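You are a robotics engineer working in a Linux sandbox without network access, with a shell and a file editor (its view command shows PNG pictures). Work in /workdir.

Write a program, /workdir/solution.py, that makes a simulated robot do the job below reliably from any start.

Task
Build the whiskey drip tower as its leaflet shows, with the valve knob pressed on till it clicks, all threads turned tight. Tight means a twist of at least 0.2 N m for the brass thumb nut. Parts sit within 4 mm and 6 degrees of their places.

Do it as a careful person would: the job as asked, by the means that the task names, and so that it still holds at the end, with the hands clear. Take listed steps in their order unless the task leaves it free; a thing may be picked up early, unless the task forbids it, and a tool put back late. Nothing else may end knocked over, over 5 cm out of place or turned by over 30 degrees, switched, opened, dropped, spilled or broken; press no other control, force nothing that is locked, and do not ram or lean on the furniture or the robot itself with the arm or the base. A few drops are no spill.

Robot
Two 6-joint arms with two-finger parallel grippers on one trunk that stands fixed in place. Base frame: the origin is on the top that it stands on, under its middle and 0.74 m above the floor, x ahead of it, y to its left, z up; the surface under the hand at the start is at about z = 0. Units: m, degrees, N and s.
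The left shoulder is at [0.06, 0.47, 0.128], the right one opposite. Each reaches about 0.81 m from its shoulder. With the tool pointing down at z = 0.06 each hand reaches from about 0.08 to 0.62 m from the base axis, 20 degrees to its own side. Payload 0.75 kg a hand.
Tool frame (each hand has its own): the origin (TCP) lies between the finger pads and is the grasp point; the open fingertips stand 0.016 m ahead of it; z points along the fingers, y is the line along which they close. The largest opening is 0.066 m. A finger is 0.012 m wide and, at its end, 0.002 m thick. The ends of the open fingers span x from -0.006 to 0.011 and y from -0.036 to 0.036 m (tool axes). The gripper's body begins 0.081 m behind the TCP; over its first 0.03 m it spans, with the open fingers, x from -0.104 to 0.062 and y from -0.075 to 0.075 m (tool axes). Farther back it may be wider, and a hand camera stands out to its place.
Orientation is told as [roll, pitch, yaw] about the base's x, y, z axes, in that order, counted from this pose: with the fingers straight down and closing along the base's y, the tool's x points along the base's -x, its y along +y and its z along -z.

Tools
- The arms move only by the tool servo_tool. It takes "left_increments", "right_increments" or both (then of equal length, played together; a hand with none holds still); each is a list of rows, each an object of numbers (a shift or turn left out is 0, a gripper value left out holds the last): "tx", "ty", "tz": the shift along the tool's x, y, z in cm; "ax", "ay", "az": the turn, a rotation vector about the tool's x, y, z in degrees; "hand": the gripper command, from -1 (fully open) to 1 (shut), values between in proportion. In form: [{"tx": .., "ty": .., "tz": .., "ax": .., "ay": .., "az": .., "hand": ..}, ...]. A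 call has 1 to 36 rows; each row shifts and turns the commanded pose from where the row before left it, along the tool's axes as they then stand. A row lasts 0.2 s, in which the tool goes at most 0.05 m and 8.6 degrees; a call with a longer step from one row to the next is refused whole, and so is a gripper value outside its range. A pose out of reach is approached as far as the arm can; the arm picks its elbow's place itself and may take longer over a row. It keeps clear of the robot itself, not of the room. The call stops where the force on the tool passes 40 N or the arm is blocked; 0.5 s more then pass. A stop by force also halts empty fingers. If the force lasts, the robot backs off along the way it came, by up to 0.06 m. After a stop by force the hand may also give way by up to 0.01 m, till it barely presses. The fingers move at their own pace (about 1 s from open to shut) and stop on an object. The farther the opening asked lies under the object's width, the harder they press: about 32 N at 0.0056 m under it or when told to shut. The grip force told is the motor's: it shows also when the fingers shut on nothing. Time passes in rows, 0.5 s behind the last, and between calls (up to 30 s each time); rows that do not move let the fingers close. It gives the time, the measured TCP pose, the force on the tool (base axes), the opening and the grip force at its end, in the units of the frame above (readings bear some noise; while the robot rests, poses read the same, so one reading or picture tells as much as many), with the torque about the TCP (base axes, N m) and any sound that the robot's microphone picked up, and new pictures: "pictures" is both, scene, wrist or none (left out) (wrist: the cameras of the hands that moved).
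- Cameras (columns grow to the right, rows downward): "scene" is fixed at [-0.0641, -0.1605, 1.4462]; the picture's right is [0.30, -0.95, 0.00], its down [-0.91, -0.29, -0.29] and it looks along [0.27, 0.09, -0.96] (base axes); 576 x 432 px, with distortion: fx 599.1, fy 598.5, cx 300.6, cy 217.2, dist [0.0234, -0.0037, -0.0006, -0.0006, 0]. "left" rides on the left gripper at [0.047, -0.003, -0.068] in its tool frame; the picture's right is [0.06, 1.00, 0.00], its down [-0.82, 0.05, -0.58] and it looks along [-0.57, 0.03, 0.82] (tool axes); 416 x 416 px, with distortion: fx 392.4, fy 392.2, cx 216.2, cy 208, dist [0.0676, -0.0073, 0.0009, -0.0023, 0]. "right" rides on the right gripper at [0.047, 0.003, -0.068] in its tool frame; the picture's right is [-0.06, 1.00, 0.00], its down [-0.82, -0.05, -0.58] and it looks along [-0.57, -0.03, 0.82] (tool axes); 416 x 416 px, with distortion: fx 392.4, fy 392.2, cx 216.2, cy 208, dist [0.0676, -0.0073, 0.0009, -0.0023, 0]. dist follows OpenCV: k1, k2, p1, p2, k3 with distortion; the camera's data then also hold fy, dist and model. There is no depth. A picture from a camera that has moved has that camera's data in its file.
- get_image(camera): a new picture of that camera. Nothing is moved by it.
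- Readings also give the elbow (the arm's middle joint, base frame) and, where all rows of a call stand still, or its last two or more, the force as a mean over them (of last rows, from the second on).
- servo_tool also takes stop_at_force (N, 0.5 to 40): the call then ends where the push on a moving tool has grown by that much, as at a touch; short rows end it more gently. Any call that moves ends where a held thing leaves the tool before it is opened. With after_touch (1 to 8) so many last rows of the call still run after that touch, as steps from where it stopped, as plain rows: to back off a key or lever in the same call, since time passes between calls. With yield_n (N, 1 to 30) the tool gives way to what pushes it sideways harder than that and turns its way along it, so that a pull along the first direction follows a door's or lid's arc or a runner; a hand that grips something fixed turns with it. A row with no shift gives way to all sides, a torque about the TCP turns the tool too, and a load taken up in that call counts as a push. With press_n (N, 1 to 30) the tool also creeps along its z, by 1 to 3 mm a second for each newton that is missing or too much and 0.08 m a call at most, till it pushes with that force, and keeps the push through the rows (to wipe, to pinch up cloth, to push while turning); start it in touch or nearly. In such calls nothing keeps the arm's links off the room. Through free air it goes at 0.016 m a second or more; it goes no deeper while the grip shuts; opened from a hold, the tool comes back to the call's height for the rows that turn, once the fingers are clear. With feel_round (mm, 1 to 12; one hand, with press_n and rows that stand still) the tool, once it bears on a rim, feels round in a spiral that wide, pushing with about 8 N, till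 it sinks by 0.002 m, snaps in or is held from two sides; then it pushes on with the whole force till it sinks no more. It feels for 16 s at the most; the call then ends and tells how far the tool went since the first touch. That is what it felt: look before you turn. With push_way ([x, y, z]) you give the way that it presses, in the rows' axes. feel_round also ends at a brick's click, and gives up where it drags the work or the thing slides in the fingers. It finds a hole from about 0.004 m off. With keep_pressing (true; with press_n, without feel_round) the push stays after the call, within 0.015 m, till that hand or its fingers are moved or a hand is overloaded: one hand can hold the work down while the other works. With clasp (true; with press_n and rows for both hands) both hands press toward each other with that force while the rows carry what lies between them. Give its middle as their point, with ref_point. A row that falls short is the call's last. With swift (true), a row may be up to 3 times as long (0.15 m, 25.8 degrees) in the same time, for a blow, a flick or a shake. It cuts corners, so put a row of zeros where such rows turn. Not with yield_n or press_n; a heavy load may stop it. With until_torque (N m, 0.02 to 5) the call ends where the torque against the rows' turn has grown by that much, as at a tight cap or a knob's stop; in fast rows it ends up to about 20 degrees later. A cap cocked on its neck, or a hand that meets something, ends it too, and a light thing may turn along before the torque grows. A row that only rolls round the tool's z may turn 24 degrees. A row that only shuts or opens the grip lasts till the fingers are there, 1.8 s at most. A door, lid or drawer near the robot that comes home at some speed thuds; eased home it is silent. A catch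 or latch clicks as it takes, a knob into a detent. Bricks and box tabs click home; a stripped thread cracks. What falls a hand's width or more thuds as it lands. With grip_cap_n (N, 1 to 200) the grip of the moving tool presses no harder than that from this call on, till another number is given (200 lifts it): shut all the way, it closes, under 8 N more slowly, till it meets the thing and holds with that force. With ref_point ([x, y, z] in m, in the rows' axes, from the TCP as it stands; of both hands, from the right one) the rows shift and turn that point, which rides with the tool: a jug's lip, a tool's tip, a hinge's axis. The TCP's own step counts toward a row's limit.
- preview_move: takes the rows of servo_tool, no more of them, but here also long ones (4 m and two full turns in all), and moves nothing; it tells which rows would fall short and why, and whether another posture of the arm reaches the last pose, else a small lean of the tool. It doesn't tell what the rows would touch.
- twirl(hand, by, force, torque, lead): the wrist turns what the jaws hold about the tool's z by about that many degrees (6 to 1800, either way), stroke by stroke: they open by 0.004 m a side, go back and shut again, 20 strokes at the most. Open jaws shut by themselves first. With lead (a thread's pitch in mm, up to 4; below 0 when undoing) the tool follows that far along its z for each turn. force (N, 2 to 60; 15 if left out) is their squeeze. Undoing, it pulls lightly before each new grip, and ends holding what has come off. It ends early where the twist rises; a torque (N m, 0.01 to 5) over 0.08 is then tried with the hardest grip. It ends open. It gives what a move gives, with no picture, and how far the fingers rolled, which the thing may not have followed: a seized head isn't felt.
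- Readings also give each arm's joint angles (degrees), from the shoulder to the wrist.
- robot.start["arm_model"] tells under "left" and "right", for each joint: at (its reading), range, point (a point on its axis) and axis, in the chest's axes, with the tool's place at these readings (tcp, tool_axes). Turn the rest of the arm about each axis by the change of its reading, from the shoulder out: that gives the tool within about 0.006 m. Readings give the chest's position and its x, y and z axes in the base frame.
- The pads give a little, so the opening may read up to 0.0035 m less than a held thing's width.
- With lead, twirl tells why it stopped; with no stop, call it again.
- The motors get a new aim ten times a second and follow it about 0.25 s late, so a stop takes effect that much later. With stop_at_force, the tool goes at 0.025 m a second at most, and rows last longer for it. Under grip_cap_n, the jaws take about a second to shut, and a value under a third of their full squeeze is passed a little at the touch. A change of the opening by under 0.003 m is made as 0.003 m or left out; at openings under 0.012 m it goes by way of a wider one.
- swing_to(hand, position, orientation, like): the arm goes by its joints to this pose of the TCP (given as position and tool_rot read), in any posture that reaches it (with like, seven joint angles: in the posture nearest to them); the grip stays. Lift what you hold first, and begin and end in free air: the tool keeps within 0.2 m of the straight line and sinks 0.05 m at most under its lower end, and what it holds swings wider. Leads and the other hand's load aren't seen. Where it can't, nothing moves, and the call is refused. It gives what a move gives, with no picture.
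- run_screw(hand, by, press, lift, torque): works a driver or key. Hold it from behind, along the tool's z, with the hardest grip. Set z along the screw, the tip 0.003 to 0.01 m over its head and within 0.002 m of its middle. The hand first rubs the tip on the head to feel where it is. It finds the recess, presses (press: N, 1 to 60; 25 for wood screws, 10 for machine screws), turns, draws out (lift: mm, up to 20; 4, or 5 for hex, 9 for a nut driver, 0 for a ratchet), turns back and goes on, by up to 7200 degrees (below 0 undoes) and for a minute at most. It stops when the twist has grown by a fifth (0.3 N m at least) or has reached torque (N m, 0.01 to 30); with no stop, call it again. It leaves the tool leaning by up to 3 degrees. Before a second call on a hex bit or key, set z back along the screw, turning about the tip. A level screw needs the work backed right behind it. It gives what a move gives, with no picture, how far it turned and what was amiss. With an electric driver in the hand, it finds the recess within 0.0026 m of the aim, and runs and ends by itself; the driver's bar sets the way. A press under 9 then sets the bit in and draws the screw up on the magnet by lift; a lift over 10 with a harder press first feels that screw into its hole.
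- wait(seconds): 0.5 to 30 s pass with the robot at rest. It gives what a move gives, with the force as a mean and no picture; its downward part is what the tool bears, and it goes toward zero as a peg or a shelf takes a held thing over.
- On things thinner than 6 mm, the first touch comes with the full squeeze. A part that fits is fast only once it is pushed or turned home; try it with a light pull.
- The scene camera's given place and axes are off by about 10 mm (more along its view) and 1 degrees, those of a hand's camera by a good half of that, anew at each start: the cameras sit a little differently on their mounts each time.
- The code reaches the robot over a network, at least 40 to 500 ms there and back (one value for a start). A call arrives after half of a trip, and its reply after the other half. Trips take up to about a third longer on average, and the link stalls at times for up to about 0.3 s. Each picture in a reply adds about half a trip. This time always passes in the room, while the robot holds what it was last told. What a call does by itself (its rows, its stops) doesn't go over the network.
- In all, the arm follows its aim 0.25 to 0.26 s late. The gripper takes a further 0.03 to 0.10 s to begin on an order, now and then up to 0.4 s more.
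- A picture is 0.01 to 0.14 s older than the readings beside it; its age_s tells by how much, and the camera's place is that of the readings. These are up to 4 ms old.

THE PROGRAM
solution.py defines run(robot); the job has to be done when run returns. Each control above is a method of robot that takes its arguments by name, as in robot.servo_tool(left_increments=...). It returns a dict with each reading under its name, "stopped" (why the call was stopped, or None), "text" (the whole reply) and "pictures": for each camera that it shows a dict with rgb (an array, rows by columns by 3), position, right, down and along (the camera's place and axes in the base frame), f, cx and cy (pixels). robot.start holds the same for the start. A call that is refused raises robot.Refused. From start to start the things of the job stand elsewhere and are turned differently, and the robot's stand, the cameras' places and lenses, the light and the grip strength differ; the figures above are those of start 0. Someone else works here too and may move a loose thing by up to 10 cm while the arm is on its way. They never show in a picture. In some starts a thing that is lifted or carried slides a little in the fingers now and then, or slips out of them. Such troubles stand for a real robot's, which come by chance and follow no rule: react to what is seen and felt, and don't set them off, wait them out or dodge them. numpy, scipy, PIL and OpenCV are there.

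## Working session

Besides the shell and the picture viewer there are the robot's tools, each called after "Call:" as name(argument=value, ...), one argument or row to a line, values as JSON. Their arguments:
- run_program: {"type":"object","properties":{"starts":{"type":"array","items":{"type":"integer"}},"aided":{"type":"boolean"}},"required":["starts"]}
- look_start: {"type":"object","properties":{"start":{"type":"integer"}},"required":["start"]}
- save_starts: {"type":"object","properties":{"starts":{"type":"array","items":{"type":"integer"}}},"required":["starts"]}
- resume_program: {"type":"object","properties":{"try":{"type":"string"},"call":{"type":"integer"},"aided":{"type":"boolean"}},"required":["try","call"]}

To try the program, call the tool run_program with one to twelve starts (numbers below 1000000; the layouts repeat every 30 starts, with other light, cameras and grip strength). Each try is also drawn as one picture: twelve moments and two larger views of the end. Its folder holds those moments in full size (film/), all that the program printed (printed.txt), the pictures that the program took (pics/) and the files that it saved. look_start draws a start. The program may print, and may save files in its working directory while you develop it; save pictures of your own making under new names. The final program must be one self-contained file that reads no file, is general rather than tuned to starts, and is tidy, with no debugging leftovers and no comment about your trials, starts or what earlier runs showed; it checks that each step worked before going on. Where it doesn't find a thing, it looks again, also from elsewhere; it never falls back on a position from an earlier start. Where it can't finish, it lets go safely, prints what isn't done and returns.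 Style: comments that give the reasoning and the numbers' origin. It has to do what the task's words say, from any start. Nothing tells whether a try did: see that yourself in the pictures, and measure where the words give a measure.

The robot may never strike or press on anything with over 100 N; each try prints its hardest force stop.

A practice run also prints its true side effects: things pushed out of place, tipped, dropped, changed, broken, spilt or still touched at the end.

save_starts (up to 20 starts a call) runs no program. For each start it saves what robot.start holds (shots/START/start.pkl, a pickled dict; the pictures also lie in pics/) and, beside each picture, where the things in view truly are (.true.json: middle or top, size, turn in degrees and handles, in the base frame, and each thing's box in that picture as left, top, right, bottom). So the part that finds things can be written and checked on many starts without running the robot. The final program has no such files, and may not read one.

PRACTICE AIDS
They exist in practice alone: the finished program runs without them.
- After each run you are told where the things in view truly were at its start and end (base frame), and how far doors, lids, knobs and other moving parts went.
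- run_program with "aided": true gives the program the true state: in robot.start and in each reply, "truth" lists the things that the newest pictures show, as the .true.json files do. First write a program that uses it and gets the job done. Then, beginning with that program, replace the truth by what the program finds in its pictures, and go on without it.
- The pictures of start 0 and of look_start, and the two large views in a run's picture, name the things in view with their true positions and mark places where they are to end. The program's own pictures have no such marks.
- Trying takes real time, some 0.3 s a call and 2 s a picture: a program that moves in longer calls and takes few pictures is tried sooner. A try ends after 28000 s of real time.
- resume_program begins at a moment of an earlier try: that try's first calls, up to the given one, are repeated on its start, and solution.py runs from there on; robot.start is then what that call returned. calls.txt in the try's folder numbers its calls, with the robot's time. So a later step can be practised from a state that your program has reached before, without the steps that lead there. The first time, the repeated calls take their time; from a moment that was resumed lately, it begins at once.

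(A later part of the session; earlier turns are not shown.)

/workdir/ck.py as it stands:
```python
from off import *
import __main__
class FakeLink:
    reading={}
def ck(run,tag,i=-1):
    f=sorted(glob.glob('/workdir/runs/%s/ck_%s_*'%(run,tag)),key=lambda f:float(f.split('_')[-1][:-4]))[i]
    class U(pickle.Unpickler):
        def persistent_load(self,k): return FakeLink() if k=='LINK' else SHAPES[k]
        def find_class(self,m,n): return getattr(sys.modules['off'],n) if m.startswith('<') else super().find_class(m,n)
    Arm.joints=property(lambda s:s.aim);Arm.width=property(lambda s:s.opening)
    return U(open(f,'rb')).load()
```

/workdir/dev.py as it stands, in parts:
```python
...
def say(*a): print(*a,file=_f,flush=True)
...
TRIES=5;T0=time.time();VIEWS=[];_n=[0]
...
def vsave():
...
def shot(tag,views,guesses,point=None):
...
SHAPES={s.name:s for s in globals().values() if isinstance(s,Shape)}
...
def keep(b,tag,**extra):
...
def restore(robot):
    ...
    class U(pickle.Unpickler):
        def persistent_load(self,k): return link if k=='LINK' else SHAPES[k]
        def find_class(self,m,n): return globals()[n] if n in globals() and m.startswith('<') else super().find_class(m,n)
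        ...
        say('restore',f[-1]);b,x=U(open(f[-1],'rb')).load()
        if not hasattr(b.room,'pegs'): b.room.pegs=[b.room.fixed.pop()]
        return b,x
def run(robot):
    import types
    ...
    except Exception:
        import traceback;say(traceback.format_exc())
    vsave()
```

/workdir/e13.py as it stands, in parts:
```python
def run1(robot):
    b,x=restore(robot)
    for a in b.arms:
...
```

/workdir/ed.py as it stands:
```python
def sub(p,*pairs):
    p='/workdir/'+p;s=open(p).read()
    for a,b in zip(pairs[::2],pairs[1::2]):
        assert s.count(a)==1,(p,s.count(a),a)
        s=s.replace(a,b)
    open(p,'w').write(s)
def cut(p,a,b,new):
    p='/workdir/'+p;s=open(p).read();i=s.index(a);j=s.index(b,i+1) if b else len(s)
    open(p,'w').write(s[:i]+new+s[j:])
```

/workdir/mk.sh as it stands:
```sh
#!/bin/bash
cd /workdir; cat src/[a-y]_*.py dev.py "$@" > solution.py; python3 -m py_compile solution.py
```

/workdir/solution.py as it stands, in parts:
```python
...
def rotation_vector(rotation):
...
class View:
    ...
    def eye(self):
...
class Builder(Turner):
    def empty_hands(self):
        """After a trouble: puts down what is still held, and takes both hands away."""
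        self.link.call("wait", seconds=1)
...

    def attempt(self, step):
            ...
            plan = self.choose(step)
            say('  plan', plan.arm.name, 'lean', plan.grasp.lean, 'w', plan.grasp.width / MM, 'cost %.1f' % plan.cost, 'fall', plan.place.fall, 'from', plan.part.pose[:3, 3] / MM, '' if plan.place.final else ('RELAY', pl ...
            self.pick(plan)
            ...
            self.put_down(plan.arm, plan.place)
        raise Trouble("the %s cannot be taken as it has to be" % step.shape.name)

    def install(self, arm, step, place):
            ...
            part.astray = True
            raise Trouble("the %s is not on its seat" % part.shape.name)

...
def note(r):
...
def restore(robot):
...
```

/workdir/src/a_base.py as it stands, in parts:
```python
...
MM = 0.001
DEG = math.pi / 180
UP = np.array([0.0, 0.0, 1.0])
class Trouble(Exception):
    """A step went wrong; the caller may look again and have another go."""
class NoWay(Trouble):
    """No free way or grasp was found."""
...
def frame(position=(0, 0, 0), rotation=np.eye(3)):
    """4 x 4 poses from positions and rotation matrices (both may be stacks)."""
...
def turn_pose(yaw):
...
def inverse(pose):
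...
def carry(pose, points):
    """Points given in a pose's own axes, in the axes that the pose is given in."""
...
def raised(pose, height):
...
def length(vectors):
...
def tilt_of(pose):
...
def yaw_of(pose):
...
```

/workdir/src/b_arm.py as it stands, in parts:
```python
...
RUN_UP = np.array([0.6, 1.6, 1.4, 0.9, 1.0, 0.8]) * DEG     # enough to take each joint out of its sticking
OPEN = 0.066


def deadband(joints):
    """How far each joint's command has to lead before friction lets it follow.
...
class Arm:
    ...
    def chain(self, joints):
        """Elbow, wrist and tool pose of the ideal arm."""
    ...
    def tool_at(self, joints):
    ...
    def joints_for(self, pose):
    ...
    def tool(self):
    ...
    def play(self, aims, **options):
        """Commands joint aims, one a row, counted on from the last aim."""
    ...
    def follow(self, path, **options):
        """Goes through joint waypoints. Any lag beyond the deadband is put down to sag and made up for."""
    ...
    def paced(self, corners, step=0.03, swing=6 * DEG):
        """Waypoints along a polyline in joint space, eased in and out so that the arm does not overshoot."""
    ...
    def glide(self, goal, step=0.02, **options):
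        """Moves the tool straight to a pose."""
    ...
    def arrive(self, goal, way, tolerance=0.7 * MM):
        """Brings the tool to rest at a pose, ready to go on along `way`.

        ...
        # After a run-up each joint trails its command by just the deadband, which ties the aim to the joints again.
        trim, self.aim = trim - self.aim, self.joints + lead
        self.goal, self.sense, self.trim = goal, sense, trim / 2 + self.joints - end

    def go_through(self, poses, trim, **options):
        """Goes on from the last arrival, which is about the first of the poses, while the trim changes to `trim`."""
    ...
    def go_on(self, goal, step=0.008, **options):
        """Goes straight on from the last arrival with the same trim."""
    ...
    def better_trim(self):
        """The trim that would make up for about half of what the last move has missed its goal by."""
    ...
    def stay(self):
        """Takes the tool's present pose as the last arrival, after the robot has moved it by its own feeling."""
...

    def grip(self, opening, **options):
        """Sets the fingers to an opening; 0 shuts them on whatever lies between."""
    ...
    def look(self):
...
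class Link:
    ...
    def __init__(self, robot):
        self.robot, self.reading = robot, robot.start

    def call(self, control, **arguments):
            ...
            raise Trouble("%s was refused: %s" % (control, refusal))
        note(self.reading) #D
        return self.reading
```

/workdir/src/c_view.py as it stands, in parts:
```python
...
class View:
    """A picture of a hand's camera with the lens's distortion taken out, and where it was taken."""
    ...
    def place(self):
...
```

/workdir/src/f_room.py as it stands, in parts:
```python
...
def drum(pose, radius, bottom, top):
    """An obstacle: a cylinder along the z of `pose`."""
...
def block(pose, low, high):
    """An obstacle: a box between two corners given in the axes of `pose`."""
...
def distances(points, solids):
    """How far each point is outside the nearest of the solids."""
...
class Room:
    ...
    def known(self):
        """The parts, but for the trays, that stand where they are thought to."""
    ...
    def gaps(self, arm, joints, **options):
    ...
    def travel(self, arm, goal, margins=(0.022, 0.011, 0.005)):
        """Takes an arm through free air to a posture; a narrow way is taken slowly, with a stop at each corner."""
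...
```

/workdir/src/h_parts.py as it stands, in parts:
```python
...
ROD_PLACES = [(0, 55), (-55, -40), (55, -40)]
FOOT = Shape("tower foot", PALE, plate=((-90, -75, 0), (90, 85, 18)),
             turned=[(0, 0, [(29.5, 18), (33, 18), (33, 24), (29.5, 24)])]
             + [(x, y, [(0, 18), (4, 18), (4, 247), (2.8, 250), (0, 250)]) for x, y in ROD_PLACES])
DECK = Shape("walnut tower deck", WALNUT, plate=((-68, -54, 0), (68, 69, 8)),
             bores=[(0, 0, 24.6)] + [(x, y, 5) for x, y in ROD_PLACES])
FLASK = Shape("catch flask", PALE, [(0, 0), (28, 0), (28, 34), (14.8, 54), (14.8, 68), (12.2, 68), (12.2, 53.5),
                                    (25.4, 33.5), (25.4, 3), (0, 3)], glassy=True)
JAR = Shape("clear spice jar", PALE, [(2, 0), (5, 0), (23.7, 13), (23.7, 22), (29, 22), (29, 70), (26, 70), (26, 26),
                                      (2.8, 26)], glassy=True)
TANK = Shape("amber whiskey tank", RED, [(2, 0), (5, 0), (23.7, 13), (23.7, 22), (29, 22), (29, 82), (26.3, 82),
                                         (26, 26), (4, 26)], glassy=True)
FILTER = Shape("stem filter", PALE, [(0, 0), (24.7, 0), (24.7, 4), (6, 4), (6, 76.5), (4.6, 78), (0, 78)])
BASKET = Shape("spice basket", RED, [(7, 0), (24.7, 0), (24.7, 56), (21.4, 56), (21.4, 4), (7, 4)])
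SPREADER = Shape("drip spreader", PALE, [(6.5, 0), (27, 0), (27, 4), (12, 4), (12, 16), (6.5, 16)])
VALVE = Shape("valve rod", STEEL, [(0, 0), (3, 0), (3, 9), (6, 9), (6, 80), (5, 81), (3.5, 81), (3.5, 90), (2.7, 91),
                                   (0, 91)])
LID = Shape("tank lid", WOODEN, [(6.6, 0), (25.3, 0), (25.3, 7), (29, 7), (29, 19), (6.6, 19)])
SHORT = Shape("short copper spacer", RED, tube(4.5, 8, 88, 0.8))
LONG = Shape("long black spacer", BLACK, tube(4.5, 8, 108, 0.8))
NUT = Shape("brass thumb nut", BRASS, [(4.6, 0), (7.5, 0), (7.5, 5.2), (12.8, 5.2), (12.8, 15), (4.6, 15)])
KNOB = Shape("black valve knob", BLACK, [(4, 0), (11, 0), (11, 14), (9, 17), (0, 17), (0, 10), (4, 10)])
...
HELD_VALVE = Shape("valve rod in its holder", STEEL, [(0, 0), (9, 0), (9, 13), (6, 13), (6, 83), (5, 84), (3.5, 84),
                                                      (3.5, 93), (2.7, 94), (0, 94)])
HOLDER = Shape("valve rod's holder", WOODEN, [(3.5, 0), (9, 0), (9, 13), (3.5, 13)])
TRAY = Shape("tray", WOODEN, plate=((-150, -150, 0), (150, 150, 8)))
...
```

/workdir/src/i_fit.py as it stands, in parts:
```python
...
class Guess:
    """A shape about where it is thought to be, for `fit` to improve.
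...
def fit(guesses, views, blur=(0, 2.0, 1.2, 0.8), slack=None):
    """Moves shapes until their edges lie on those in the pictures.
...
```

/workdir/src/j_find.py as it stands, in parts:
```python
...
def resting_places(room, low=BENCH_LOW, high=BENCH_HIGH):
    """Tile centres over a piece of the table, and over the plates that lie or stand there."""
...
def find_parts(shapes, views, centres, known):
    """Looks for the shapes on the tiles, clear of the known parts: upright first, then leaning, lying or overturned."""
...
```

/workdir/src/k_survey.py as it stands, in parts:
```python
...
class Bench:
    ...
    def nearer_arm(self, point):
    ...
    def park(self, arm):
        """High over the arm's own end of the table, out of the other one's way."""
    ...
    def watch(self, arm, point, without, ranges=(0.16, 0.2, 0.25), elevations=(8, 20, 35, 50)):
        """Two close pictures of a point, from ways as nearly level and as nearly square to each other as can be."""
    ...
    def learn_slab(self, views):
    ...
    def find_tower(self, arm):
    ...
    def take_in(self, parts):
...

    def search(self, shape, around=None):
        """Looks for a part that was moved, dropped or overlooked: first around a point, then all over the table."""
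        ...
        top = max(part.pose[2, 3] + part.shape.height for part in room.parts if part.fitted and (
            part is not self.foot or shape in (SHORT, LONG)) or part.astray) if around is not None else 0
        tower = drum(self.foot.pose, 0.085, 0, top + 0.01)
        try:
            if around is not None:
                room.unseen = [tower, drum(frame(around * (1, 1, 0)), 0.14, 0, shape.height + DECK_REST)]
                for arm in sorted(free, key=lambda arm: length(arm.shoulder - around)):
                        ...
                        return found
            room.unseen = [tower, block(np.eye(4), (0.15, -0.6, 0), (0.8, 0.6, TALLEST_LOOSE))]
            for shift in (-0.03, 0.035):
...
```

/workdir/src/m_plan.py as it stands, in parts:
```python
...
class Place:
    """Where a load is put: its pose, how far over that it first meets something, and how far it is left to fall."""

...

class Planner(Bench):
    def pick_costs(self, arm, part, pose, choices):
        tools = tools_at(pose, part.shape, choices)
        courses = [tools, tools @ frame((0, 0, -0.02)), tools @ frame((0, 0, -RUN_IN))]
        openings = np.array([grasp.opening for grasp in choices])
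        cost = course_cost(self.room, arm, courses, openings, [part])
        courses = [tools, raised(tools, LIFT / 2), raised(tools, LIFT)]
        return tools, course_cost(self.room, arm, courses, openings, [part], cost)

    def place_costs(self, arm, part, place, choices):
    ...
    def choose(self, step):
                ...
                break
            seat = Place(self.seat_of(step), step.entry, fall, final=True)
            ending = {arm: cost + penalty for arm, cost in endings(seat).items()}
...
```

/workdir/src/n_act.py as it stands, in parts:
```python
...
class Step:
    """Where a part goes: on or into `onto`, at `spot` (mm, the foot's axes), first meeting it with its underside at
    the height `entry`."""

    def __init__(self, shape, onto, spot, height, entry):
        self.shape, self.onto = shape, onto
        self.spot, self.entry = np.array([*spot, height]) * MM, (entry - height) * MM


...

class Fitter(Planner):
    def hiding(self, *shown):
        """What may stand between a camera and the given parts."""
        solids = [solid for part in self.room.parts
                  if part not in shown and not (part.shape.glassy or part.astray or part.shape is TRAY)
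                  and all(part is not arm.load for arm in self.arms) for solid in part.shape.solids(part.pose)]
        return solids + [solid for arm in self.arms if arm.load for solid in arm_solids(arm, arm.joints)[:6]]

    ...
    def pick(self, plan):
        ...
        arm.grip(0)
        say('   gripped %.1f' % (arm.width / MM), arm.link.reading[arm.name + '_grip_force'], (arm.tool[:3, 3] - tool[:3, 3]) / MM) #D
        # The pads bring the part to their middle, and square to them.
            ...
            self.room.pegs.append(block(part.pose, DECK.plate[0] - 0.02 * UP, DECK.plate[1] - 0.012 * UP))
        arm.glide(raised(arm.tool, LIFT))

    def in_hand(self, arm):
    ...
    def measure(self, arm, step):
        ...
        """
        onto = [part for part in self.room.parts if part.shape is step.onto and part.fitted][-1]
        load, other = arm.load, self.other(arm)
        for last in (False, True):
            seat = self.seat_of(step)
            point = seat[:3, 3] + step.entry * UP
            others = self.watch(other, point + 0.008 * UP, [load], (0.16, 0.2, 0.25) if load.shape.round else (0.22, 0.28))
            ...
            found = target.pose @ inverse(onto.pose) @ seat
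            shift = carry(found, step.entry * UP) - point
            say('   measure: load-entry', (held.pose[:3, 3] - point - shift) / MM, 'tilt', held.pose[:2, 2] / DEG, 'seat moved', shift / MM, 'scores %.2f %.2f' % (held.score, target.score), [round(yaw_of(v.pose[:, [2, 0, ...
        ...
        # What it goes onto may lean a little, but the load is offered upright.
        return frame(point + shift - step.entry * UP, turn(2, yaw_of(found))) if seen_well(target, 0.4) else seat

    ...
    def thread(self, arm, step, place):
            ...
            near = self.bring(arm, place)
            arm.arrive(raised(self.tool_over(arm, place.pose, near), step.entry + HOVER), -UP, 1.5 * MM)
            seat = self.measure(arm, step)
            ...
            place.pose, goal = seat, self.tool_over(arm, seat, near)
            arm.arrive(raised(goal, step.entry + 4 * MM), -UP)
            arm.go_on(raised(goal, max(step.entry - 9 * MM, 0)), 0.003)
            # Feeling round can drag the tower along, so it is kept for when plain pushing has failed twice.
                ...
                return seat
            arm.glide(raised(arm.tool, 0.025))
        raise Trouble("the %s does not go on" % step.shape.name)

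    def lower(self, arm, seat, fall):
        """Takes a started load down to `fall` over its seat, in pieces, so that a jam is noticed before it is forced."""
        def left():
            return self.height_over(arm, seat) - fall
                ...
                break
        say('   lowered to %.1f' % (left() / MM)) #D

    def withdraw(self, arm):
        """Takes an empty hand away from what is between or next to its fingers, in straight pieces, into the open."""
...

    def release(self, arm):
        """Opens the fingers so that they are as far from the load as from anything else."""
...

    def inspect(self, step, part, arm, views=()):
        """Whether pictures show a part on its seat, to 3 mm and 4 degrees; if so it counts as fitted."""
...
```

```bash
cd /workdir && cat > /tmp/p2.py <<'EOF'
import sys; sys.path.insert(0,'/workdir')
from ed import *
sub('src/b_arm.py','''        trim, self.aim = trim - self.aim, self.joints + lead
        self.goal, self.sense, self.trim = goal, sense, trim / 2 + self.joints - end
''','''        self.trim = (end + trim - self.aim) / 2 + self.joints - end
        self.aim, self.goal, self.sense = self.joints + lead, goal, sense
''')
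cut('src/k_survey.py','    def search(self','        try:\n            if around is not None','''    def search(self, shape, around=None, keep_out=()):
        """Looks for a part that was moved, dropped or overlooked: first around a point, then all over the table."""
        room, shapes, views = self.room, [shape], []
        if shape is VALVE and all(part.shape is not HOLDER for part in room.parts):
            shapes = [HELD_VALVE]
        free = [arm for arm in self.arms if not arm.load]
''')
sub('src/k_survey.py','[tower, drum(','[*keep_out, drum(','[tower, block(','[*keep_out, block(')
sub('src/n_act.py','''    the height `entry`."""

    def __init__(self, shape, onto, spot, height, entry):
        self.shape, self.onto = shape, onto
        self.spot, self.entry = np.array([*spot, height]) * MM, (entry - height) * MM
''','''    the height `entry`, and being in the open above the height `clear`."""

    def __init__(self, shape, onto, spot, height, entry, clear=None):
        self.shape, self.onto, self.spot = shape, onto, np.array([*spot, height]) * MM
        self.entry, self.clear = (entry - height) * MM, ((clear or entry) - height) * MM
''',
'''    def hiding(self, *shown):
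        """What may stand between a camera and the given parts."""
        solids = [solid for part in self.room.parts
                  if part not in shown and not (part.shape.glassy or part.astray or part.shape is TRAY)
                  and all(part is not arm.load for arm in self.arms) for solid in part.shape.solids(part.pose)]
''','''    def fitted(self, shape):
        """The highest part of a shape in the tower."""
        return max((part for part in self.room.parts if part.shape is shape and part.fitted),
                   key=lambda part: part.pose[2, 3])

    def hiding(self, *shown):
        """What may stand between a camera and the given parts."""
        solids = [solid for part in self.room.known() if part not in shown and not part.shape.glassy
                  for solid in part.shape.solids(part.pose)]
''',
'''        arm.glide(raised(arm.tool, LIFT))
''','''        arm.glide(raised(arm.tool, self.lift_for(part, part.pose)))
''',
'''        onto = [part for part in self.room.parts if part.shape is step.onto and part.fitted][-1]
        load, other = arm.load, self.other(arm)
''','''        onto, load, other = self.fitted(step.onto), arm.load, self.other(arm)
''',
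'point = seat[:3, 3] + step.entry * UP','point = seat[:3, 3] + step.clear * UP',
'shift = carry(found, step.entry * UP) - point','shift = carry(found, step.clear * UP) - point',
'frame(point + shift - step.entry * UP,','frame(seat[:3, 3] + shift,',
'near), step.entry + HOVER), -UP','near), step.clear + HOVER), -UP',
'''            arm.arrive(raised(goal, step.entry + 4 * MM), -UP)
''','''            if step.clear > step.entry:
                arm.glide(raised(goal, step.clear + HOVER))
            arm.arrive(raised(goal, step.entry + 4 * MM), -UP)
''',
'''            arm.glide(raised(arm.tool, 0.025))
''','''            self.lift_off(arm, step)
''',
'''    def lower(self, arm, seat, fall):
        """Takes a started load down to `fall` over its seat, in pieces, so that a jam is noticed before it is forced."""
''','''    def lift_off(self, arm, step):
        """Takes a load straight up until it is in the open."""
        arm.glide(raised(arm.tool, max(step.clear + 0.02 - self.height_over(arm, self.seat_of(step)), 0.01)))

    def lower(self, arm, seat, fall):
        """Takes a started load down to `fall` over its seat, in pieces, so that a jam is noticed before it is forced;
        tells whether it got there."""
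''',
'''        say('   lowered to %.1f' % (left() / MM)) #D
''','''        say('   lowered to %.1f' % (left() / MM)) #D
        return left() < (6 * MM if fall else 3.5 * MM)
''')
cut('src/n_act.py','    def inspect(self',None,'''    def inspect(self, step, part, arm, seat=None):
        """Whether pictures show a part on its seat, to 3 mm and 4 degrees; if so it counts as fitted.

        If the arm has just measured the seat, one picture from where it stands may do.
        """
        views = [arm.look()] if seat is not None else []
        for closely in (False, True) if views else (True,):
            if closely:
                seat = self.seat_of(step)
                views += self.watch(arm, carry(seat, part.shape.height * UP), [part], (0.16, 0.22, 0.28), (20, 35, 55))
            guess = fit([Guess(part.shape, seat, 2 * MM, 2 * DEG, hiding=self.hiding(part))], views)[0]
            off = carry(guess.pose, part.shape.middle) - carry(seat, part.shape.middle)
            say('   inspect', off / MM, 'tilt %.1f score %.2f' % (tilt_of(guess.pose) / DEG, guess.score)) #D
            shot('inspect', views, [guess]) #D
            # At the right height and upright, a part can only be on its seat, so sideways it is allowed the error
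            # of the tower's own place as well.
            if seen_well(guess) and length(off * ((0.5, 0.5, 1) if closely else 1)) < 3 * MM and tilt_of(guess.pose) < 4 * DEG:
                part.pose, part.fitted, part.astray = self.seat_of(step), True, False
                self.placed[step] = part
                return True
        return False
''')
sub('src/n_act.py','''class Fitter(Planner):
''','''class Fitter(Planner):
    def __init__(self, robot):
        super().__init__(robot)
        self.placed = {}    # for each step, the part that was put there

''')
sub('src/m_plan.py','''class Planner(Bench):
''','''class Planner(Bench):
    def lift_for(self, part, pose):
        """How far a part is taken straight up; one that is caught on the tower goes up until it is off it."""
        stem = [each.pose[2, 3] + each.shape.height for each in self.room.known()
                if each.fitted and distances(carry(pose, [(0, 0, 0), *part.shape.bores * (1, 1, 0)]), each.shape.solids(
                    each.pose)).min() < 0]
        return max([LIFT] + [top + 0.015 - pose[2, 3] for top in stem])

''','''        courses = [tools, raised(tools, LIFT / 2), raised(tools, LIFT)]
''','''        courses = [raised(tools, share * self.lift_for(part, pose)) for share in (0, 0.5, 1)]
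''','''Place(self.seat_of(step), step.entry, fall, final=True)''','''Place(self.seat_of(step), step.clear, fall, final=True)''',
'''    """Where a load is put: its pose, how far over that it first meets something,''','''    """Where a load is put: its pose, how far over that it comes near something,''')
EOF
python3 /tmp/p2.py
cat > src/o_turn.py <<'EOF'


# ---------------------------------------------------------------- turning the nuts

# The hands cannot point straight down over the nuts, so they lean and swing about the rod instead of rolling.
TURNING = grasps(across(25.6, 12, 11), steepest=57, plays=(11,))
THREAD_START = 7 * MM       # how far over the deck a nut rests before its thread has taken
# The task asks for 0.2 N m; the stop is set higher, since friction blurs the reading by about 0.1 N m.
TIGHT = 0.3


class Turner(Fitter):
    def plan_strokes(self, nut):
        """The arm, the grasp, the first turn and the angle of the longest free stroke about a nut."""
        best = (-np.inf, None)
        turns = np.arange(len(SPINS))
        deck_top = self.fitted(DECK).pose[2, 3] + DECK.height
        for arm in self.arms:
            tools = tools_at(frame((*nut.pose[:2, 3], deck_top)), NUT, TURNING)
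            cost = course_cost(self.room, arm, [tools, raised(tools, THREAD_START + 0.006)],
                               np.array([grasp.opening for grasp in TURNING]), [nut])
            joints = arm.joints_for(tools)
            cost[~(abs(joints - np.roll(joints, 1, 1)).max(-1) < 22 * DEG)] = np.inf
            run_in = course_cost(self.room, arm, [tools @ frame((0, 0, -RUN_IN))], np.full(len(TURNING), OPEN), [nut])
            for count in range(4, 18):
                runs = (turns[:, None] - np.arange(count)) % len(turns)
                worth = math.log(count) - 0.35 * np.maximum(cost[:, runs].max(-1), run_in)
                grasp, first = np.unravel_index(worth.argmax(), worth.shape)
                if worth.max() > best[0]:
                    best = (worth.max(), (arm, TURNING[grasp], SPINS[first], (count - 1) * yaw_of(SPINS[1])))
        if best[1] is None:
            raise NoWay("no hand can turn the nut")
        return best[1]

    def see_nut(self, arm, nut):
        """Takes a nut's place from a picture; gives how high it stands over the deck."""
        deck, hiding = self.fitted(DECK), self.hiding(nut)
        guess = Guess(NUT, nut.pose, 1.5 * MM, DEG, hiding=hiding)
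        under = Guess(DECK, deck.pose, 1.5 * MM, 0.2 * DEG, hiding=NUT.solids(nut.pose), focus=(nut.middle, 0.06))
        fit([guess, under], [arm.look()])
        gap = carry(inverse(under.pose), guess.pose[:3, 3])[2] - DECK.height
        say('   nut', (guess.pose[:3, 3] - nut.pose[:3, 3]) / MM, 'z %.1f gap %.1f' % (guess.pose[2, 3] / MM, gap / MM), '%.2f %.2f' % (guess.score, under.score)) #D
        shot('nut', fit.views, [guess, under]) #D
        if not seen_well(guess, 0.55):
            raise Trouble("the nut does not show on its rod")
        nut.pose = frame(guess.pose[:3, 3])
        return gap

    def run_nut(self, nut):
        """Turns a nut clockwise until the torque stops the hand; gives by how much, and its gap to the deck."""
        arm, grasp, first, span = self.plan_strokes(nut)
        say('   strokes', arm.name, grasp.lean, 'span %.0f' % (span / DEG)) #D

        def stroke(angle, rows):
            # Eased in and out, so that the hand does not jerk the tower.
            share = np.r_[0, np.cumsum([0.4, 0.8] + [1] * (rows - 4) + [0.8, 0.4])]
            return nut.pose @ first @ turn_pose(-angle * share / share[-1]) @ grasp.tool

        rows = math.ceil(span / (7 * DEG) + 1.6)
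        arm.grip(grasp.opening)
        self.room.travel(arm, arm.joints_for(stroke(span, rows)[0] @ frame((0, 0, -RUN_IN))))
        self.see_nut(arm, nut)
        start = stroke(span, rows)[0]
        arm.arrive(start @ frame((0, 0, -0.028)), start[:3, 2])
        arm.go_on(start)
        # Two strokes with open fingers show how the arm strays at either end.
        near = far = arm.better_trim()
        for _ in range(2):
            arm.go_through(stroke(span, rows), far)
            say('      dry', (arm.goal[:3, 3] - arm.tool[:3, 3]) / MM) #D
            far = arm.better_trim()
            arm.go_through(stroke(span, rows)[::-1], near)
            say('      dry', (arm.goal[:3, 3] - arm.tool[:3, 3]) / MM) #D
            near = arm.better_trim()
        turned = 0.0
        while turned < 9 * 2 * math.pi:
            gap = self.see_nut(arm, nut)
            # A stop takes a quarter of a second, so the last turn or so is made slowly.
            angle = span if gap > 1.3 * MM else min(span, 75 * DEG)
            poses = stroke(angle, rows if gap > 1.3 * MM else 36)
            miss = poses[0, :3, 3] - arm.tool[:3, 3]
            if length(miss) > 3 * MM:
                before = arm.trim
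                arm.arrive(poses[0], poses[0, :3, 2], 1.2 * MM)
                near, far = arm.trim, far + arm.trim - before
            arm.grip(0)
            if not -4.5 * MM < arm.width - grasp.width < 2 * MM:
                arm.grip(grasp.opening)
                raise Trouble("the fingers did not close on the nut")
            began, there = arm.tool, near + (far - near) * angle / span
            m0 = arm.link.reading[arm.name + '_moment']; f0 = arm.force #D
            try:
                arm.go_through(poses, there, until_torque=TIGHT)
            except Stopped:
                turned += abs(yaw_of(arm.tool @ inverse(began)))
                say('      stop after %.1f' % (yaw_of(arm.tool @ inverse(began)) / DEG), m0, arm.link.reading[arm.name + '_moment'], f0, arm.force) #D
                arm.grip(grasp.opening)
                say('      opened %.1f' % (yaw_of(arm.tool @ inverse(began)) / DEG), arm.link.reading[arm.name + '_moment'], (arm.tool[:3, 3] - began[:3, 3]) / MM) #D
                self.withdraw(arm)
                return turned, gap
            say('      stroke', miss / MM, (arm.goal[:3, 3] - arm.tool[:3, 3]) / MM, 'w %.1f' % (arm.width / MM), m0, arm.link.reading[arm.name + '_moment'], f0, arm.force) #D
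            turned += angle
            arm.grip(grasp.opening)
            far = far + arm.better_trim() - there
            arm.go_through(stroke(angle, rows)[::-1], near)
            near = arm.better_trim()
        raise Trouble("the nut does not come tight")

    def tighten(self, nut):
        """A nut is tight when it is down on the deck, and a fresh grip meets the full torque almost at once."""
        for _ in range(6):
            self.clear_away()
            turned, gap = self.run_nut(nut)
            say('   turned %.0f gap %.1f' % (turned / DEG, gap / MM)) #D
            if turned < 25 * DEG and gap < 1.5 * MM:
                return
        raise Trouble("the nut does not come tight")
EOF
cat > src/p_job.py <<'EOF'


# ---------------------------------------------------------------- the job

# The leaflet's order. Heights follow from the parts' forms, counted from the table.
STEPS = ([Step(FLASK, FOOT, (0, 0), 18, 24)] + [Step(SHORT, FOOT, rod, 18, 250) for rod in ROD_PLACES]
         + [Step(DECK, FOOT, (0, 0), 106, 250), Step(JAR, DECK, (0, 0), 92, 114), Step(FILTER, JAR, (0, 0), 118, 162),
            Step(BASKET, FILTER, (0, 0), 122, 196), Step(SPREADER, FILTER, (0, 0), 178, 196)]
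         + [Step(LONG, FOOT, rod, 114, 250) for rod in ROD_PLACES] + [Step(DECK, FOOT, (0, 0), 222, 250)]
         + [Step(NUT, FOOT, rod, 237, 250) for rod in ROD_PLACES]
         + [Step(TANK, DECK, (0, 0), 208, 230), Step(VALVE, TANK, (0, 0), 225, 234, 290),
            Step(LID, VALVE, (0, 0), 283, 316), Step(KNOB, VALVE, (0, 0), 306, 316)])


class Builder(Turner):
    def __init__(self, robot):
        super().__init__(robot)
        self.secured = set()    # the steps whose nut is tight, or whose knob has clicked

    def is_done(self, step):
        return (step in self.placed and self.placed[step].fitted
                and (step in self.secured or step.shape not in (NUT, KNOB)))

    def over_tower(self, pose):
        return length((pose[:3, 3] - self.foot.pose[:3, 3])[:2]) < 0.085

    def empty_hands(self, step):
        """After a trouble: puts down what is still held, and takes both hands away."""
        self.link.call("wait", seconds=1)
        for arm in sorted(self.arms, key=lambda arm: arm.load is not None):
            arm.stay()
            if arm.holding:
                if self.over_tower(arm.tool @ arm.hold) and self.height_over(arm, self.seat_of(step)) < step.clear + 0.01:
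                    self.lift_off(arm, step)
                self.put_down(arm, min(self.free_places(arm.load), key=lambda place: self.best_tool(arm, place)[1]))
            elif arm.load:
                part, pose = arm.load, arm.tool @ arm.hold
                part.pose = self.seat_of(step) if self.over_tower(pose) else frame(pose[:3, 3] * (1, 1, 0))
                part.astray, arm.load = True, None
                arm.grip(min(OPEN, arm.grasp.width + 0.008))
            elif arm.width < OPEN - 2 * MM and self.link.reading[arm.name + "_grip_force"] > 5:
                arm.grip(min(OPEN, arm.width + 0.01))
            if arm.tool[2, 3] < 0.15 or self.room.gaps(arm, arm.joints) < 0.015:
                self.withdraw(arm)
            self.park(arm)

    def recover(self, part, step):
        """Finds a part that has gone astray: on its seat, caught on the way there, or lying about."""
        found, keep_out = [], []
        if part.shape is step.shape and self.over_tower(part.pose):
            arm, seat = self.nearer_arm(part.middle), self.seat_of(step)
            keep_out = [drum(seat, part.shape.radius + 0.01, 0, step.clear + part.shape.height)]
            self.room.unseen = keep_out
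            try:
                self.find_tower(arm)
                if self.inspect(step, part, arm):
                    return
                seat = self.seat_of(step)
                views = self.watch(arm, carry(seat, (step.clear + part.shape.height) / 2 * UP), [part], (0.3, 0.36))
                self.park(arm)
            finally:
                self.room.unseen = []
            heights = np.arange(0, step.clear + 0.004, 0.004)
            found = find_parts([part.shape], views, seat[:3, 3] + heights[:, None] * UP,
                               [each for each in self.room.known() if each.shape is part.shape])
        found = found or self.search(part.shape, part.middle, keep_out)
        self.room.parts.remove(part)
        self.take_in(found)

    def attempt(self, step):
        for part in [part for part in self.room.parts if part.astray]:
            self.recover(part, step)
        for _ in range(3):
            if step in self.placed and self.placed[step].fitted:
                break
            if all(part.fitted for part in self.room.parts if part.shape is step.shape):
                self.take_in(self.search(step.shape))
            self.clear_away()
            plan = self.choose(step)
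            say('  plan', plan.arm.name, 'lean', plan.grasp.lean, 'w', plan.grasp.width / MM, 'cost %.1f' % plan.cost, 'fall', plan.place.fall, 'from', plan.part.pose[:3, 3] / MM, '' if plan.place.final else ('RELAY', plan.place.pose[:3, 3] / MM)) #D
            self.pick(plan)
            if plan.place.final:
                self.install(plan.arm, step, plan.place)
            else:
                self.put_down(plan.arm, plan.place)
        if step not in self.placed or not self.placed[step].fitted:
            raise Trouble("the %s cannot be taken as it has to be" % step.shape.name)
        if step.shape is NUT:
            self.tighten(self.placed[step])
        self.secured.add(step)

    def install(self, arm, step, place):
        for last in (False, True):
            seat = self.thread(arm, step, place)
            if step.shape is KNOB:
                self.press_home(arm, seat)
                break
            # A part that jams a second time is let go, since it may well drop into place by itself.
            if self.lower(arm, seat, place.fall) or last:
                break
            self.lift_off(arm, step)
        part = self.release(arm)
        part.pose = seat
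        self.withdraw(arm)
        part.astray = True
        if not self.inspect(step, part, arm, seat):
            raise Trouble("the %s is not on its seat" % part.shape.name)

    def build(self):
        """Works at the first step that is not done, until all are or one has failed too often."""
        failures, troubled = dict.fromkeys(STEPS, 0), None
        for step in iter(lambda: next((step for step in STEPS if not self.is_done(step)), None), None):
            say('STEP', STEPS.index(step), step.shape.name, 't=%.0f' % self.link.reading['t']) #D
            if STEPS.index(step) >= LAST: return #D
            try:
                if troubled:
                    self.empty_hands(troubled)
                    troubled = None
                self.attempt(step)
                keep(self, 'done%d' % STEPS.index(step)) #D
            except Trouble as trouble:
                say('  TROUBLE', trouble) #D
                keep(self, 'trouble') #D
                troubled = troubled or step
                failures[step] += 1
                if failures[step] == TRIES:
                    raise
EOF
cat > /tmp/p3.py <<'EOF'
import sys; sys.path.insert(0,'/workdir')
from ed import *
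sub('src/n_act.py','''    def release(self, arm):''','''    def clear_away(self):
        for arm in self.arms:
            if self.room.gaps(arm, arm.joints) < 0.015:
                self.withdraw(arm)
            self.park(arm)

    def release(self, arm):''')
sub('dev.py','''def run(robot):''','''TRACK=[]
def track(a):
    r=a.link.reading;TRACK.append((r['t'],a.name,a.aim.copy(),a.joints,a.force,np.array(r[a.name+'_moment']),a.load.shape.name if a.load else None))
LAST=20
def run(robot):''','''    vsave()
def run1''' if False else '''say(traceback.format_exc())
    vsave()''','''say(traceback.format_exc())
    vsave();pickle.dump(TRACK,open('track.pkl','wb'));say('END t=%.0f real %.0f'%(TRACK[-1][0] if TRACK else 0,time.time()-T0))''',
'''o.name if isinstance(o,Shape) else 'LINK\'''','''o.name if isinstance(o,Shape) else STEPS.index(o) if isinstance(o,Step) else 'LINK\'''',
'''return link if k=='LINK' else SHAPES[k]''','''return link if k=='LINK' else STEPS[k] if isinstance(k,int) else SHAPES[k]''',
'''        if not hasattr(b.room,'pegs'): b.room.pegs=[b.room.fixed.pop()]
''','''        if not hasattr(b,'placed'):
            b.marks=[];b.secured=set();b.placed={};V=[]
            for st in STEPS:
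                for p in b.room.parts:
                    if p.fitted and p.shape is st.shape and length(p.pose[:3,3]-b.seat_of(st)[:3,3])<.01: b.placed[st]=p
            for d in pickle.load(open(os.path.dirname(f[-1])+'/views.pkl','rb')):
                v=View.__new__(View);v.__dict__.update(d);v.arm=b.arms[d['name']=='right'];V.append(v)
            b.learn_slab(V)
''')
sub('ck.py',"else SHAPES[k]","else STEPS[k] if isinstance(k,int) else SHAPES[k]")
EOF
python3 /tmp/p3.py; grep -n "def note" -A2 dev.py
```

```text
6:def note(r):
7-    if r.get('stopped') or extra(r): say('      !! t=%.0f'%r['t'],r.get('stopped') or '',extra(r))
8-TRIES=5;T0=time.time();VIEWS=[];_n=[0]
```

```bash
cd /workdir && cat > /tmp/p4.py <<'EOF'
import sys; sys.path.insert(0,'/workdir')
from ed import *
sub('src/b_arm.py','''    def grip(self, opening''','''    def bear_down(self, force, point):
        """Pushes straight down at a point that rides with the tool.

        The arm is far stiffer along the hand than across it, so aiming lower would push sideways as much as down.
        Instead each joint is wound up like a spring, by the torque that the force asks of it.
        """
        here = self.joints
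        moved = carry(self.tool_at(here + 1e-4 * np.eye(6)) @ inverse(self.tool), [point])[:, 0]
        wind = -force * (moved[:, 2] - point[2]) / 1e-4 / STIFFNESS
        self.play(np.linspace(self.aim, here + wind + np.clip(3 * wind, -deadband(here), deadband(here)), 6)[1:])

    def grip(self, opening''',
'''OPEN = 0.066
''','''STIFFNESS = np.array([80.0, 80.0, 80.0, 20.0, 20.0, 20.0])  # N m per radian: torque read over how far a joint trails
OPEN = 0.066
''',
'''        self.robot, self.reading = robot, robot.start
''','''        self.robot, self.reading, self.clicks = robot, robot.start, 0
''',
'''        note(self.reading) #D
''','''        note(self.reading) #D
        self.clicks += any("heard" in line and "click" in line for line in self.reading["text"].splitlines())
''')
sub('src/p_job.py','''    def install(self, arm, step, place):
        for last in (False, True):
            seat = self.thread(arm, step, place)
            if step.shape is KNOB:
                self.press_home(arm, seat)
                break
''','''    def press_home(self, arm, seat, clicks):
        """Pushes the started knob down harder and harder, until it clicks; a push fit takes up to 25 N."""
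        for force in range(4, 34, 4):
            if self.link.clicks > clicks:
                break
            arm.bear_down(force, carry(arm.tool @ arm.hold, KNOB.middle))
            say('      bear', force, ((arm.tool @ arm.hold)[:3, 3] - seat[:3, 3]) / MM, 'tilt %.1f' % (tilt_of(arm.tool @ arm.hold) / DEG), 'F', arm.force, self.link.reading[arm.name + '_moment']) #D
        arm.bear_down(0, seat[:3, 3])
        say('      eased', ((arm.tool @ arm.hold)[:3, 3] - seat[:3, 3]) / MM, 'F', arm.force) #D

    def install(self, arm, step, place):
        clicks = self.link.clicks
        for last in (False, True):
            seat = self.thread(arm, step, place)
            if step.shape is KNOB:
                self.press_home(arm, seat, clicks)
                break
''')
EOF
python3 /tmp/p4.py
cat > e14.py <<'EOF'
def jac(a,q):
    T=a.chain(q)[2];D=a.chain(q+1e-5*np.eye(6))[2]
    return np.c_[D[:,:3,3]-T[:3,3],rotation_vector(D[:,:3,:3]@T[:3,:3].T)]/1e-5
def tau(a): return -jac(a,a.joints)@np.r_[a.force,a.link.reading[a.name+'_moment']]
def probe(b,a):
    b.park(a);q=a.joints;K=[]
    for k in range(6):
        s=np.array([1,1,1,1,1,1])*(-1)**k;d=deadband(q)
        a.follow(a.paced([q-s*3*DEG]));a.follow(np.linspace(q-s*3*DEG,q,10)[1:]);b.link.call('wait',seconds=2)
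        t0,l0=tau(a),a.aim-a.joints
        a.play(np.linspace(a.aim,a.aim-s*d*1.7,4)[1:]);b.link.call('wait',seconds=2)
        t1,l1=tau(a),a.aim-a.joints;K.append((t1-t0)/(l1-l0));say('probe',t0,l0/DEG,t1,l1/DEG,K[-1])
    return np.median(K,0)
def run1(robot):
    b,x=restore(robot);say(list(robot.start))
    b.clear_away()
    K=probe(b,b.arms[0]);say('K',K);STIFFNESS[:]=np.clip(K,[20,20,20,4,4,4],300)
    b.build()
    b.clear_away()
    # torque against angle on the last nut
    nut=b.placed[STEPS[15]];arm,grasp,first,span=b.plan_strokes(nut)
    T=lambda a: nut.pose@first@turn_pose(-a)@grasp.tool
    arm.grip(grasp.opening);b.room.travel(arm,arm.joints_for(T(0)@frame((0,0,-RUN_IN))));b.see_nut(arm,nut)
    arm.arrive(T(0)@frame((0,0,-.028)),T(0)[:3,2]);arm.go_on(T(0));arm.grip(0);t0=arm.tool
    for a in np.arange(0,min(span,40*DEG),2*DEG):
        arm.go_through(T(np.array([a,a+DEG,a+2*DEG])),arm.trim)
        say('cmd %.0f got %.1f'%(a/DEG+2,-yaw_of(arm.tool@inverse(t0))/DEG),b.link.reading[arm.name+'_moment'],arm.force,(arm.tool[:3,3]-arm.goal[:3,3])/MM)
    arm.grip(grasp.opening);b.withdraw(arm);b.find_tower(arm);b.clear_away()
TRIES=3
EOF
./mk.sh e14.py; python3 -m pyflakes solution.py 2>/dev/null | head; sed -n 1,40p fake2.py
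```

```text
from fake import *
exec(open('src/p_job.py').read())
for s in map(int,sys.argv[1:]):
    arms,room,foot,of=layout(s);b=Builder.__new__(Builder);b.arms,b.room,b.foot=arms,room,foot;foot.fitted=True;o='';t=time.time()
    v=of(VALVE)[0].pose[:3,3];room.parts.append(Part(TRAY,frame((v[0]-.103,v[1],0))));D=of(DECK)
    if len(D)==2: room.parts.append(Part(TRAY,frame((D[0].pose[:3,3]+D[1].pose[:3,3])/2*(1,1,0),D[0].pose[:3,:3])@frame((0,-.057,0))))
    room.fixed[1]=block(np.eye(4),(v[0]+.25,-1,-1),(2,1,2))
    for st in STEPS:
        o+=' %s:'%st.shape.name.split()[-1][:4]
        for _ in range(3):
            try: p=b.choose(st)
            except NoWay: o+='XX';p=Plan(0,[x for x in of(st.shape) if not x.fitted][0]);break
            o+='%s%d%s(%.0f)'%(p.arm.name[0],p.grasp.lean,'/F%d'%(p.place.fall*1000) if p.place.fall else '',p.cost)
            if p.place.final: break
            p.part.pose=p.place.pose;o+='>'
        p.part.pose=b.seat_of(st);p.part.fitted=True
    print(s,o,'%.0fs'%(time.time()-t),flush=True)
```

```bash
cd /workdir && python3 - <<'EOF'
from ed import *
sub('dev.py',"        if not hasattr(b,'placed'):\n","        if not hasattr(b.room,'pegs'): b.room.pegs=[b.room.fixed.pop()]\n        if not hasattr(b,'placed'):\n")
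EOF
./mk.sh e14.py; cat > t20.py <<'EOF'
from ck import *
b,x=ck('021_start6','done10')
print([ (p.shape.name[:8],round(b.lift_for(p,p.pose),3)) for p in b.room.parts])
print(len(resting_places(b.room)))
EOF
python3 t20.py
```

```text
[('tower fo', 0.04), ('long bla', np.float64(0.151)), ('brass th', 0.04), ('brass th', 0.04), ('ring sta', 0.04), ('black va', 0.04), ('brass th', 0.04), ('tank lid', 0.04), ('drip spr', 0.04), ('long bla', 0.04), ('long bla', np.float64(0.151)), ('ring sta', 0.04), ('walnut t', np.float64(0.159)), ('walnut t', 0.04), ('stem fil', np.float64(0.059)), ('clear sp', np.float64(0.085)), ('spice ba', np.float64(0.089)), ('short co', np.float64(0.247)), ('short co', np.float64(0.247)), ('catch fl', np.float64(0.247)), ('valve ro', 0.04), ('valve ro', 0.04), ('amber wh', 0.04), ('short co', np.float64(0.247)), ('tray', 0.04), ('tray', 0.04)]
879
```

Call:
resume_program(
  try="021_start6",
  call=574,
)

```text
start 6: the program ran to its end; ended at 1494 s after 80 calls; force stops 0; side effects: none; picture: runs/031_start6/film.png
truly, at the start (base frame, m): tower foot middle [0.411, 0.016, 0.125], turned -77.0 degrees; catch flask middle [0.2, 0.033, 0.034], turned 88.0 degrees; short copper spacer middle [0.269, 0.194, 0.052], turned -90.0 degrees; long black spacer middle [0.319, 0.219, 0.062], turned -90.0 degrees; short copper spacer middle [0.269, 0.244, 0.052], turned -90.0 degrees; long black spacer middle [0.319, 0.269, 0.062], turned -90.0 degrees; short copper spacer middle [0.269, 0.294, 0.052], turned -90.0 degrees; long black spacer middle [0.319, 0.319, 0.062], turned -90.0 degrees; walnut tower deck middle [0.451, 0.386, 0.024], turned -90.0 degrees; walnut tower deck middle [0.451, 0.234, 0.024], turned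 -90.0 degrees; clear spice jar middle [0.297, -0.439, 0.035], turned -88.0 degrees; stem filter middle [0.553, -0.272, 0.045], turned -108.0 degrees; spice basket middle [0.259, -0.065, 0.028], turned 50.0 degrees; drip spreader middle [0.286, -0.309, 0.016], turned -42.0 degrees; amber whiskey tank middle [0.502, -0.335, 0.037], turned -155.0 degrees; valve rod middle [0.49, -0.27, 0.057], turned -90.0 degrees
truly, at the end (base frame, m): tower foot middle [0.411, 0.016, 0.125], turned -77.0 degrees; catch flask middle [0.406, 0.015, 0.052], turned 20.0 degrees; short copper spacer middle [0.461, 0.027, 0.062], turned -179.0 degrees; long black spacer middle [0.461, 0.027, 0.168], turned 174.0 degrees; short copper spacer middle [0.356, 0.06, 0.062], turned -108.0 degrees; long black spacer middle [0.356, 0.06, 0.168], turned 133.0 degrees; short copper spacer middle [0.379, -0.048, 0.062], turned -148.0 degrees; long black spacer middle [0.379, -0.048, 0.168], turned 170.0 degrees; walnut tower deck middle [0.414, 0.017, 0.11], turned -78.0 degrees; walnut tower deck middle [0.451, 0.234, 0.024], turned -90.0 degrees; clear spice jar middle [0.407, 0.017, 0.127], turned 72.0 degrees; stem filter middle [0.406, 0.016, 0.157], turned -144.0 degrees; spice basket middle [0.406, 0.016, 0.15], turned 124.0 degrees; drip spreader middle [0.407, 0.016, 0.186], turned 24.0 degrees; amber whiskey tank middle [0.502, -0.335, 0.037], turned -155.0 degrees; valve rod middle [0.49, -0.27, 0.057], turned -90.0 degrees
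```

```bash
cd /workdir && ./lg.sh 031 3 | cut -c1-260
```

```text
#### 031_start6
restore ../021_start6/ck_done10_1317.5.pkl
['stopped', 'text', 't', 'left_position', 'left_tool_rot', 'left_wrist_force', 'left_moment', 'left_grip_width', 'left_grip_force', 'left_joint angles', 'left_elbow', 'right_position', 'right_tool_rot
probe [0.1 0.23 0.75 0.1 0.47 0. ] [0.14 0.82 0.52 0.68 0.35 0.46] [-0.08 -0.4 -0.04 -0.07 0.11 -0.02] [ 0.21 0.13 -0.05 0.15 -0.07 0.59] [-144.84 52.62 78.65 18.11 50.22 -8.12]
probe [ 0.11 -0.46 -0.35 0.06 -0.04 0.02] [ 0.21 -0.31 -0.43 -0.37 -0.23 -0.02] [ 0.14 0.09 -0.15 0.12 -0.05 0.02] [ 0.15 0.38 0.09 -0.23 0.02 -0.13] [-26.6 46.99 22.03 25.93 -2.23 -0.25]
probe [0.21 0.57 0.83 0.13 0.26 0.02] [ 0.12 0.46 0.71 0.27 0.23 -0.05] [-0.31 -0.21 0.02 -0.24 0.01 0.01] [-0.09 -0.33 0.1 0.09 -0.2 -0.24] [139.35 56.28 76.14 116.03 33.32 3.57]
probe [ 0.09 -0.61 -0.48 0.05 -0.03 0.02] [ 0.13 -0.33 -0.54 -0.1 -0.26 0.04] [-0.05 0.53 0.93 -0.06 0.35 -0.02] [ 0.19 0.42 0.11 -0.13 0.02 0.02] [-147.58 87.5 124.53 181.24 76.13 114.15]
probe [0.27 0.54 0.78 0.21 0.26 0.05] [0.24 0.53 0.58 0.2 0.5 0.07] [-0.07 -0.39 -0.01 -0.03 0.15 0.01] [ 0.06 -0.25 -0.07 -0.07 0.22 -0.09] [109.65 68.04 69.26 51.28 22.97 13.58]
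probe [ 0.09 -0.47 -0.44 0.01 -0.11 -0.01] [-0.08 -0.23 -0.19 -0.17 -0.08 0.04] [0.05 0.26 0.17 0.01 0.02 0.01] [0.06 0.56 0.39 0.2 0.23 0.19] [-14.69 52.38 60.06 1.15 23.81 6.79]
K [-20.65 54.45 72.7 38.6 28.56 5.18]
STEP 11 long black spacer t=1396
 plan left lean -50 w 16.0 cost 0.7 fall 0 from [320.63 319.48 8.02] 
 refit [ 0.84 0.45 -1.65] z 6.4 tilt 0.4 score 0.85 0.85 #1
 refit [-0.25 -0.33 0.23] z 6.6 tilt 0.3 score 0.81 0.70 #2
 arrive [ 0.16 -0.59 1.65]
 arrive [-0.14 0.08 0.73]
 go_on [-0.48 0.16 0.75] F [ 0.8 -1. 1.4]
 gripped 14.5 33.1 [ 1.48 0.27 -1.24]
 in hand [1. 0.27 1.22] [-0. 0.01 0.05] score 0.80 0.80 #3
 arrive [-1.64 3.25 3.23]
 arrive [0.27 0.61 0.16]
 measure: load-entry [-0.5 0.46 11.47] tilt [-0.03 -0.31] seat moved [-0.55 0.39 -0.32] scores 0.90 0.70 [-54, 60, 140] #4
 arrive [-0.03 -0.23 -0.56]
 go_on [ 0.17 -0.52 -0.28] F [ 4.7 -7.3 3.6]
 go_on [ 0.42 0.11 -0.04] F [ 5.8 -8.4 2.7]
 go_on [ 0.92 -1.04 -1.66] F [ 5.2 -8.4 2.5]
 go_on [ 0.45 -0.16 -0.61] F [ 4. -7.1 2. ]
 go_on [ 0.48 0.12 -0.33] F [ 4.1 -5.5 2.1]
 go_on [-0.05 -0.17 -1.12] F [ 4.3 -6.5 1.5]
 go_on [ 0.35 -0.17 -0.71] F [ 1. -2.3 2.5]
 go_on [-0.8 -0.19 -0.37] F [0.2 0.5 1.8]
 go_on [-0.1 0.36 -0.45] F [1.1 0. 1.3]
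 press [ 0.37 -0.44 -7.6 ] F [-1.8 4.1 9.2]
 lowered to -0.1
 inspect [0. 0. 0.] tilt 0.0 score 0.00 #5
 inspect [-0.35 -0.26 -0.27] tilt 0.1 score 0.80 #6
Traceback (most recent call last):
 File "solution.py", line 2347, in run
 try: run1(robot)
 



^^^^^^^
 File "solution.py", line 2368, in run1
 b.build()
 






^^
 File "solution.py", line 2282, in build
 keep(self, 'done%d' % STEPS.index(step)) #D
 



^^^^^^^^^^^^^^^^^^^^^^^^^^^^^^^^^^^^
 File "solution.py", line 2320, in keep
 t=b.link.reading['t'];_P(open('ck_%s_%.1f.pkl'%(tag,t),'wb')).dump((b,extra));tag=='hover' or say('== keep',tag,t,'cpu %.0f real %.0f'%(time.process_time(),time.time()-T0))
 











































^^^^^^^^^^^
 File "solution.py", line 2318, in persistent_id
 def persistent_id(self,o): return o.name if isinstance(o,Shape) else STEPS.index(o) if isinstance(o,Step) else 'LINK' if isinstance(o,Link) else None
 










^^^
ValueError: <<run_path>.Step object at 0x7f0fd9c7e0d0> is not in list

END t=1494 real 168
```

```bash
cd /workdir && python3 - <<'EOF'
from ed import *
sub('dev.py',"        if not hasattr(b,'placed'):\n","        if not hasattr(b,'placed'):\n            del b.step\n")
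sub('e14.py',"    K=probe(b,b.arms[0]);say('K',K);STIFFNESS[:]=np.clip(K,[20,20,20,4,4,4],300)\n","",";say(list(robot.start))",";say(list(robot.start)[12:])")
sub('src/b_arm.py',"[80.0, 80.0, 80.0, 20.0, 20.0, 20.0]","[70.0, 60.0, 70.0, 28.0, 28.0, 10.0]")
EOF
./mk.sh e14.py
```

```text
(no output)
```

Call:
resume_program(
  try="021_start6",
  call=574,
)

```text
start 6: the program ran to its end; ended at 2063 s after 308 calls; force stops 0; side effects: none; picture: runs/032_start6/film.png
truly, at the start (base frame, m): tower foot middle [0.411, 0.016, 0.125], turned -77.0 degrees; catch flask middle [0.2, 0.033, 0.034], turned 88.0 degrees; short copper spacer middle [0.269, 0.194, 0.052], turned -90.0 degrees; long black spacer middle [0.319, 0.219, 0.062], turned -90.0 degrees; short copper spacer middle [0.269, 0.244, 0.052], turned -90.0 degrees; long black spacer middle [0.319, 0.269, 0.062], turned -90.0 degrees; short copper spacer middle [0.269, 0.294, 0.052], turned -90.0 degrees; long black spacer middle [0.319, 0.319, 0.062], turned -90.0 degrees; walnut tower deck middle [0.451, 0.386, 0.024], turned -90.0 degrees; walnut tower deck middle [0.451, 0.234, 0.024], turned -90.0 degrees; clear spice jar middle [0.297, -0.439, 0.035], turned -88.0 degrees; stem filter middle [0.553, -0.272, 0.045], turned -108.0 degrees; spice basket middle [0.259, -0.065, 0.028], turned 50.0 degrees; drip spreader middle [0.286, -0.309, 0.016], turned -42.0 degrees; amber whiskey tank middle [0.502, -0.335, 0.037], turned -155.0 degrees; valve rod middle [0.49, -0.27, 0.057], turned -90.0 degrees
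truly, at the end (base frame, m): tower foot middle [0.432, 0.026, 0.125], turned -91.0 degrees; long black spacer middle [0.482, 0.026, 0.168], turned 160.0 degrees; short copper spacer middle [0.388, 0.082, 0.062], turned -122.0 degrees; short copper spacer middle [0.386, -0.029, 0.062], turned -162.0 degrees; long black spacer middle [0.386, -0.028, 0.168], turned 157.0 degrees; walnut tower deck middle [0.434, 0.026, 0.11], turned -91.0 degrees; walnut tower deck middle [0.434, 0.026, 0.226], turned -91.0 degrees; clear spice jar middle [0.427, 0.028, 0.127], turned 59.0 degrees; amber whiskey tank middle [0.502, -0.335, 0.037], turned -155.0 degrees; valve rod middle [0.49, -0.27, 0.057], turned -90.0 degrees; tank lid middle [0.508, -0.478, 0.01], turned 52.0 degrees; brass thumb nut middle [0.482, 0.025, 0.237], turned 32.0 degrees; valve knob middle [0.667, -0.252, 0.009], turned -69.0 degrees; tower leaflet middle [0.65, 0.022, 0.133], turned -91.0 degrees; tower glass board middle [0.39, -0.27, 0.016], turned -90.0 degrees; tower frame board middle [0.384, 0.31, 0.017], turned -90.0 degrees
```

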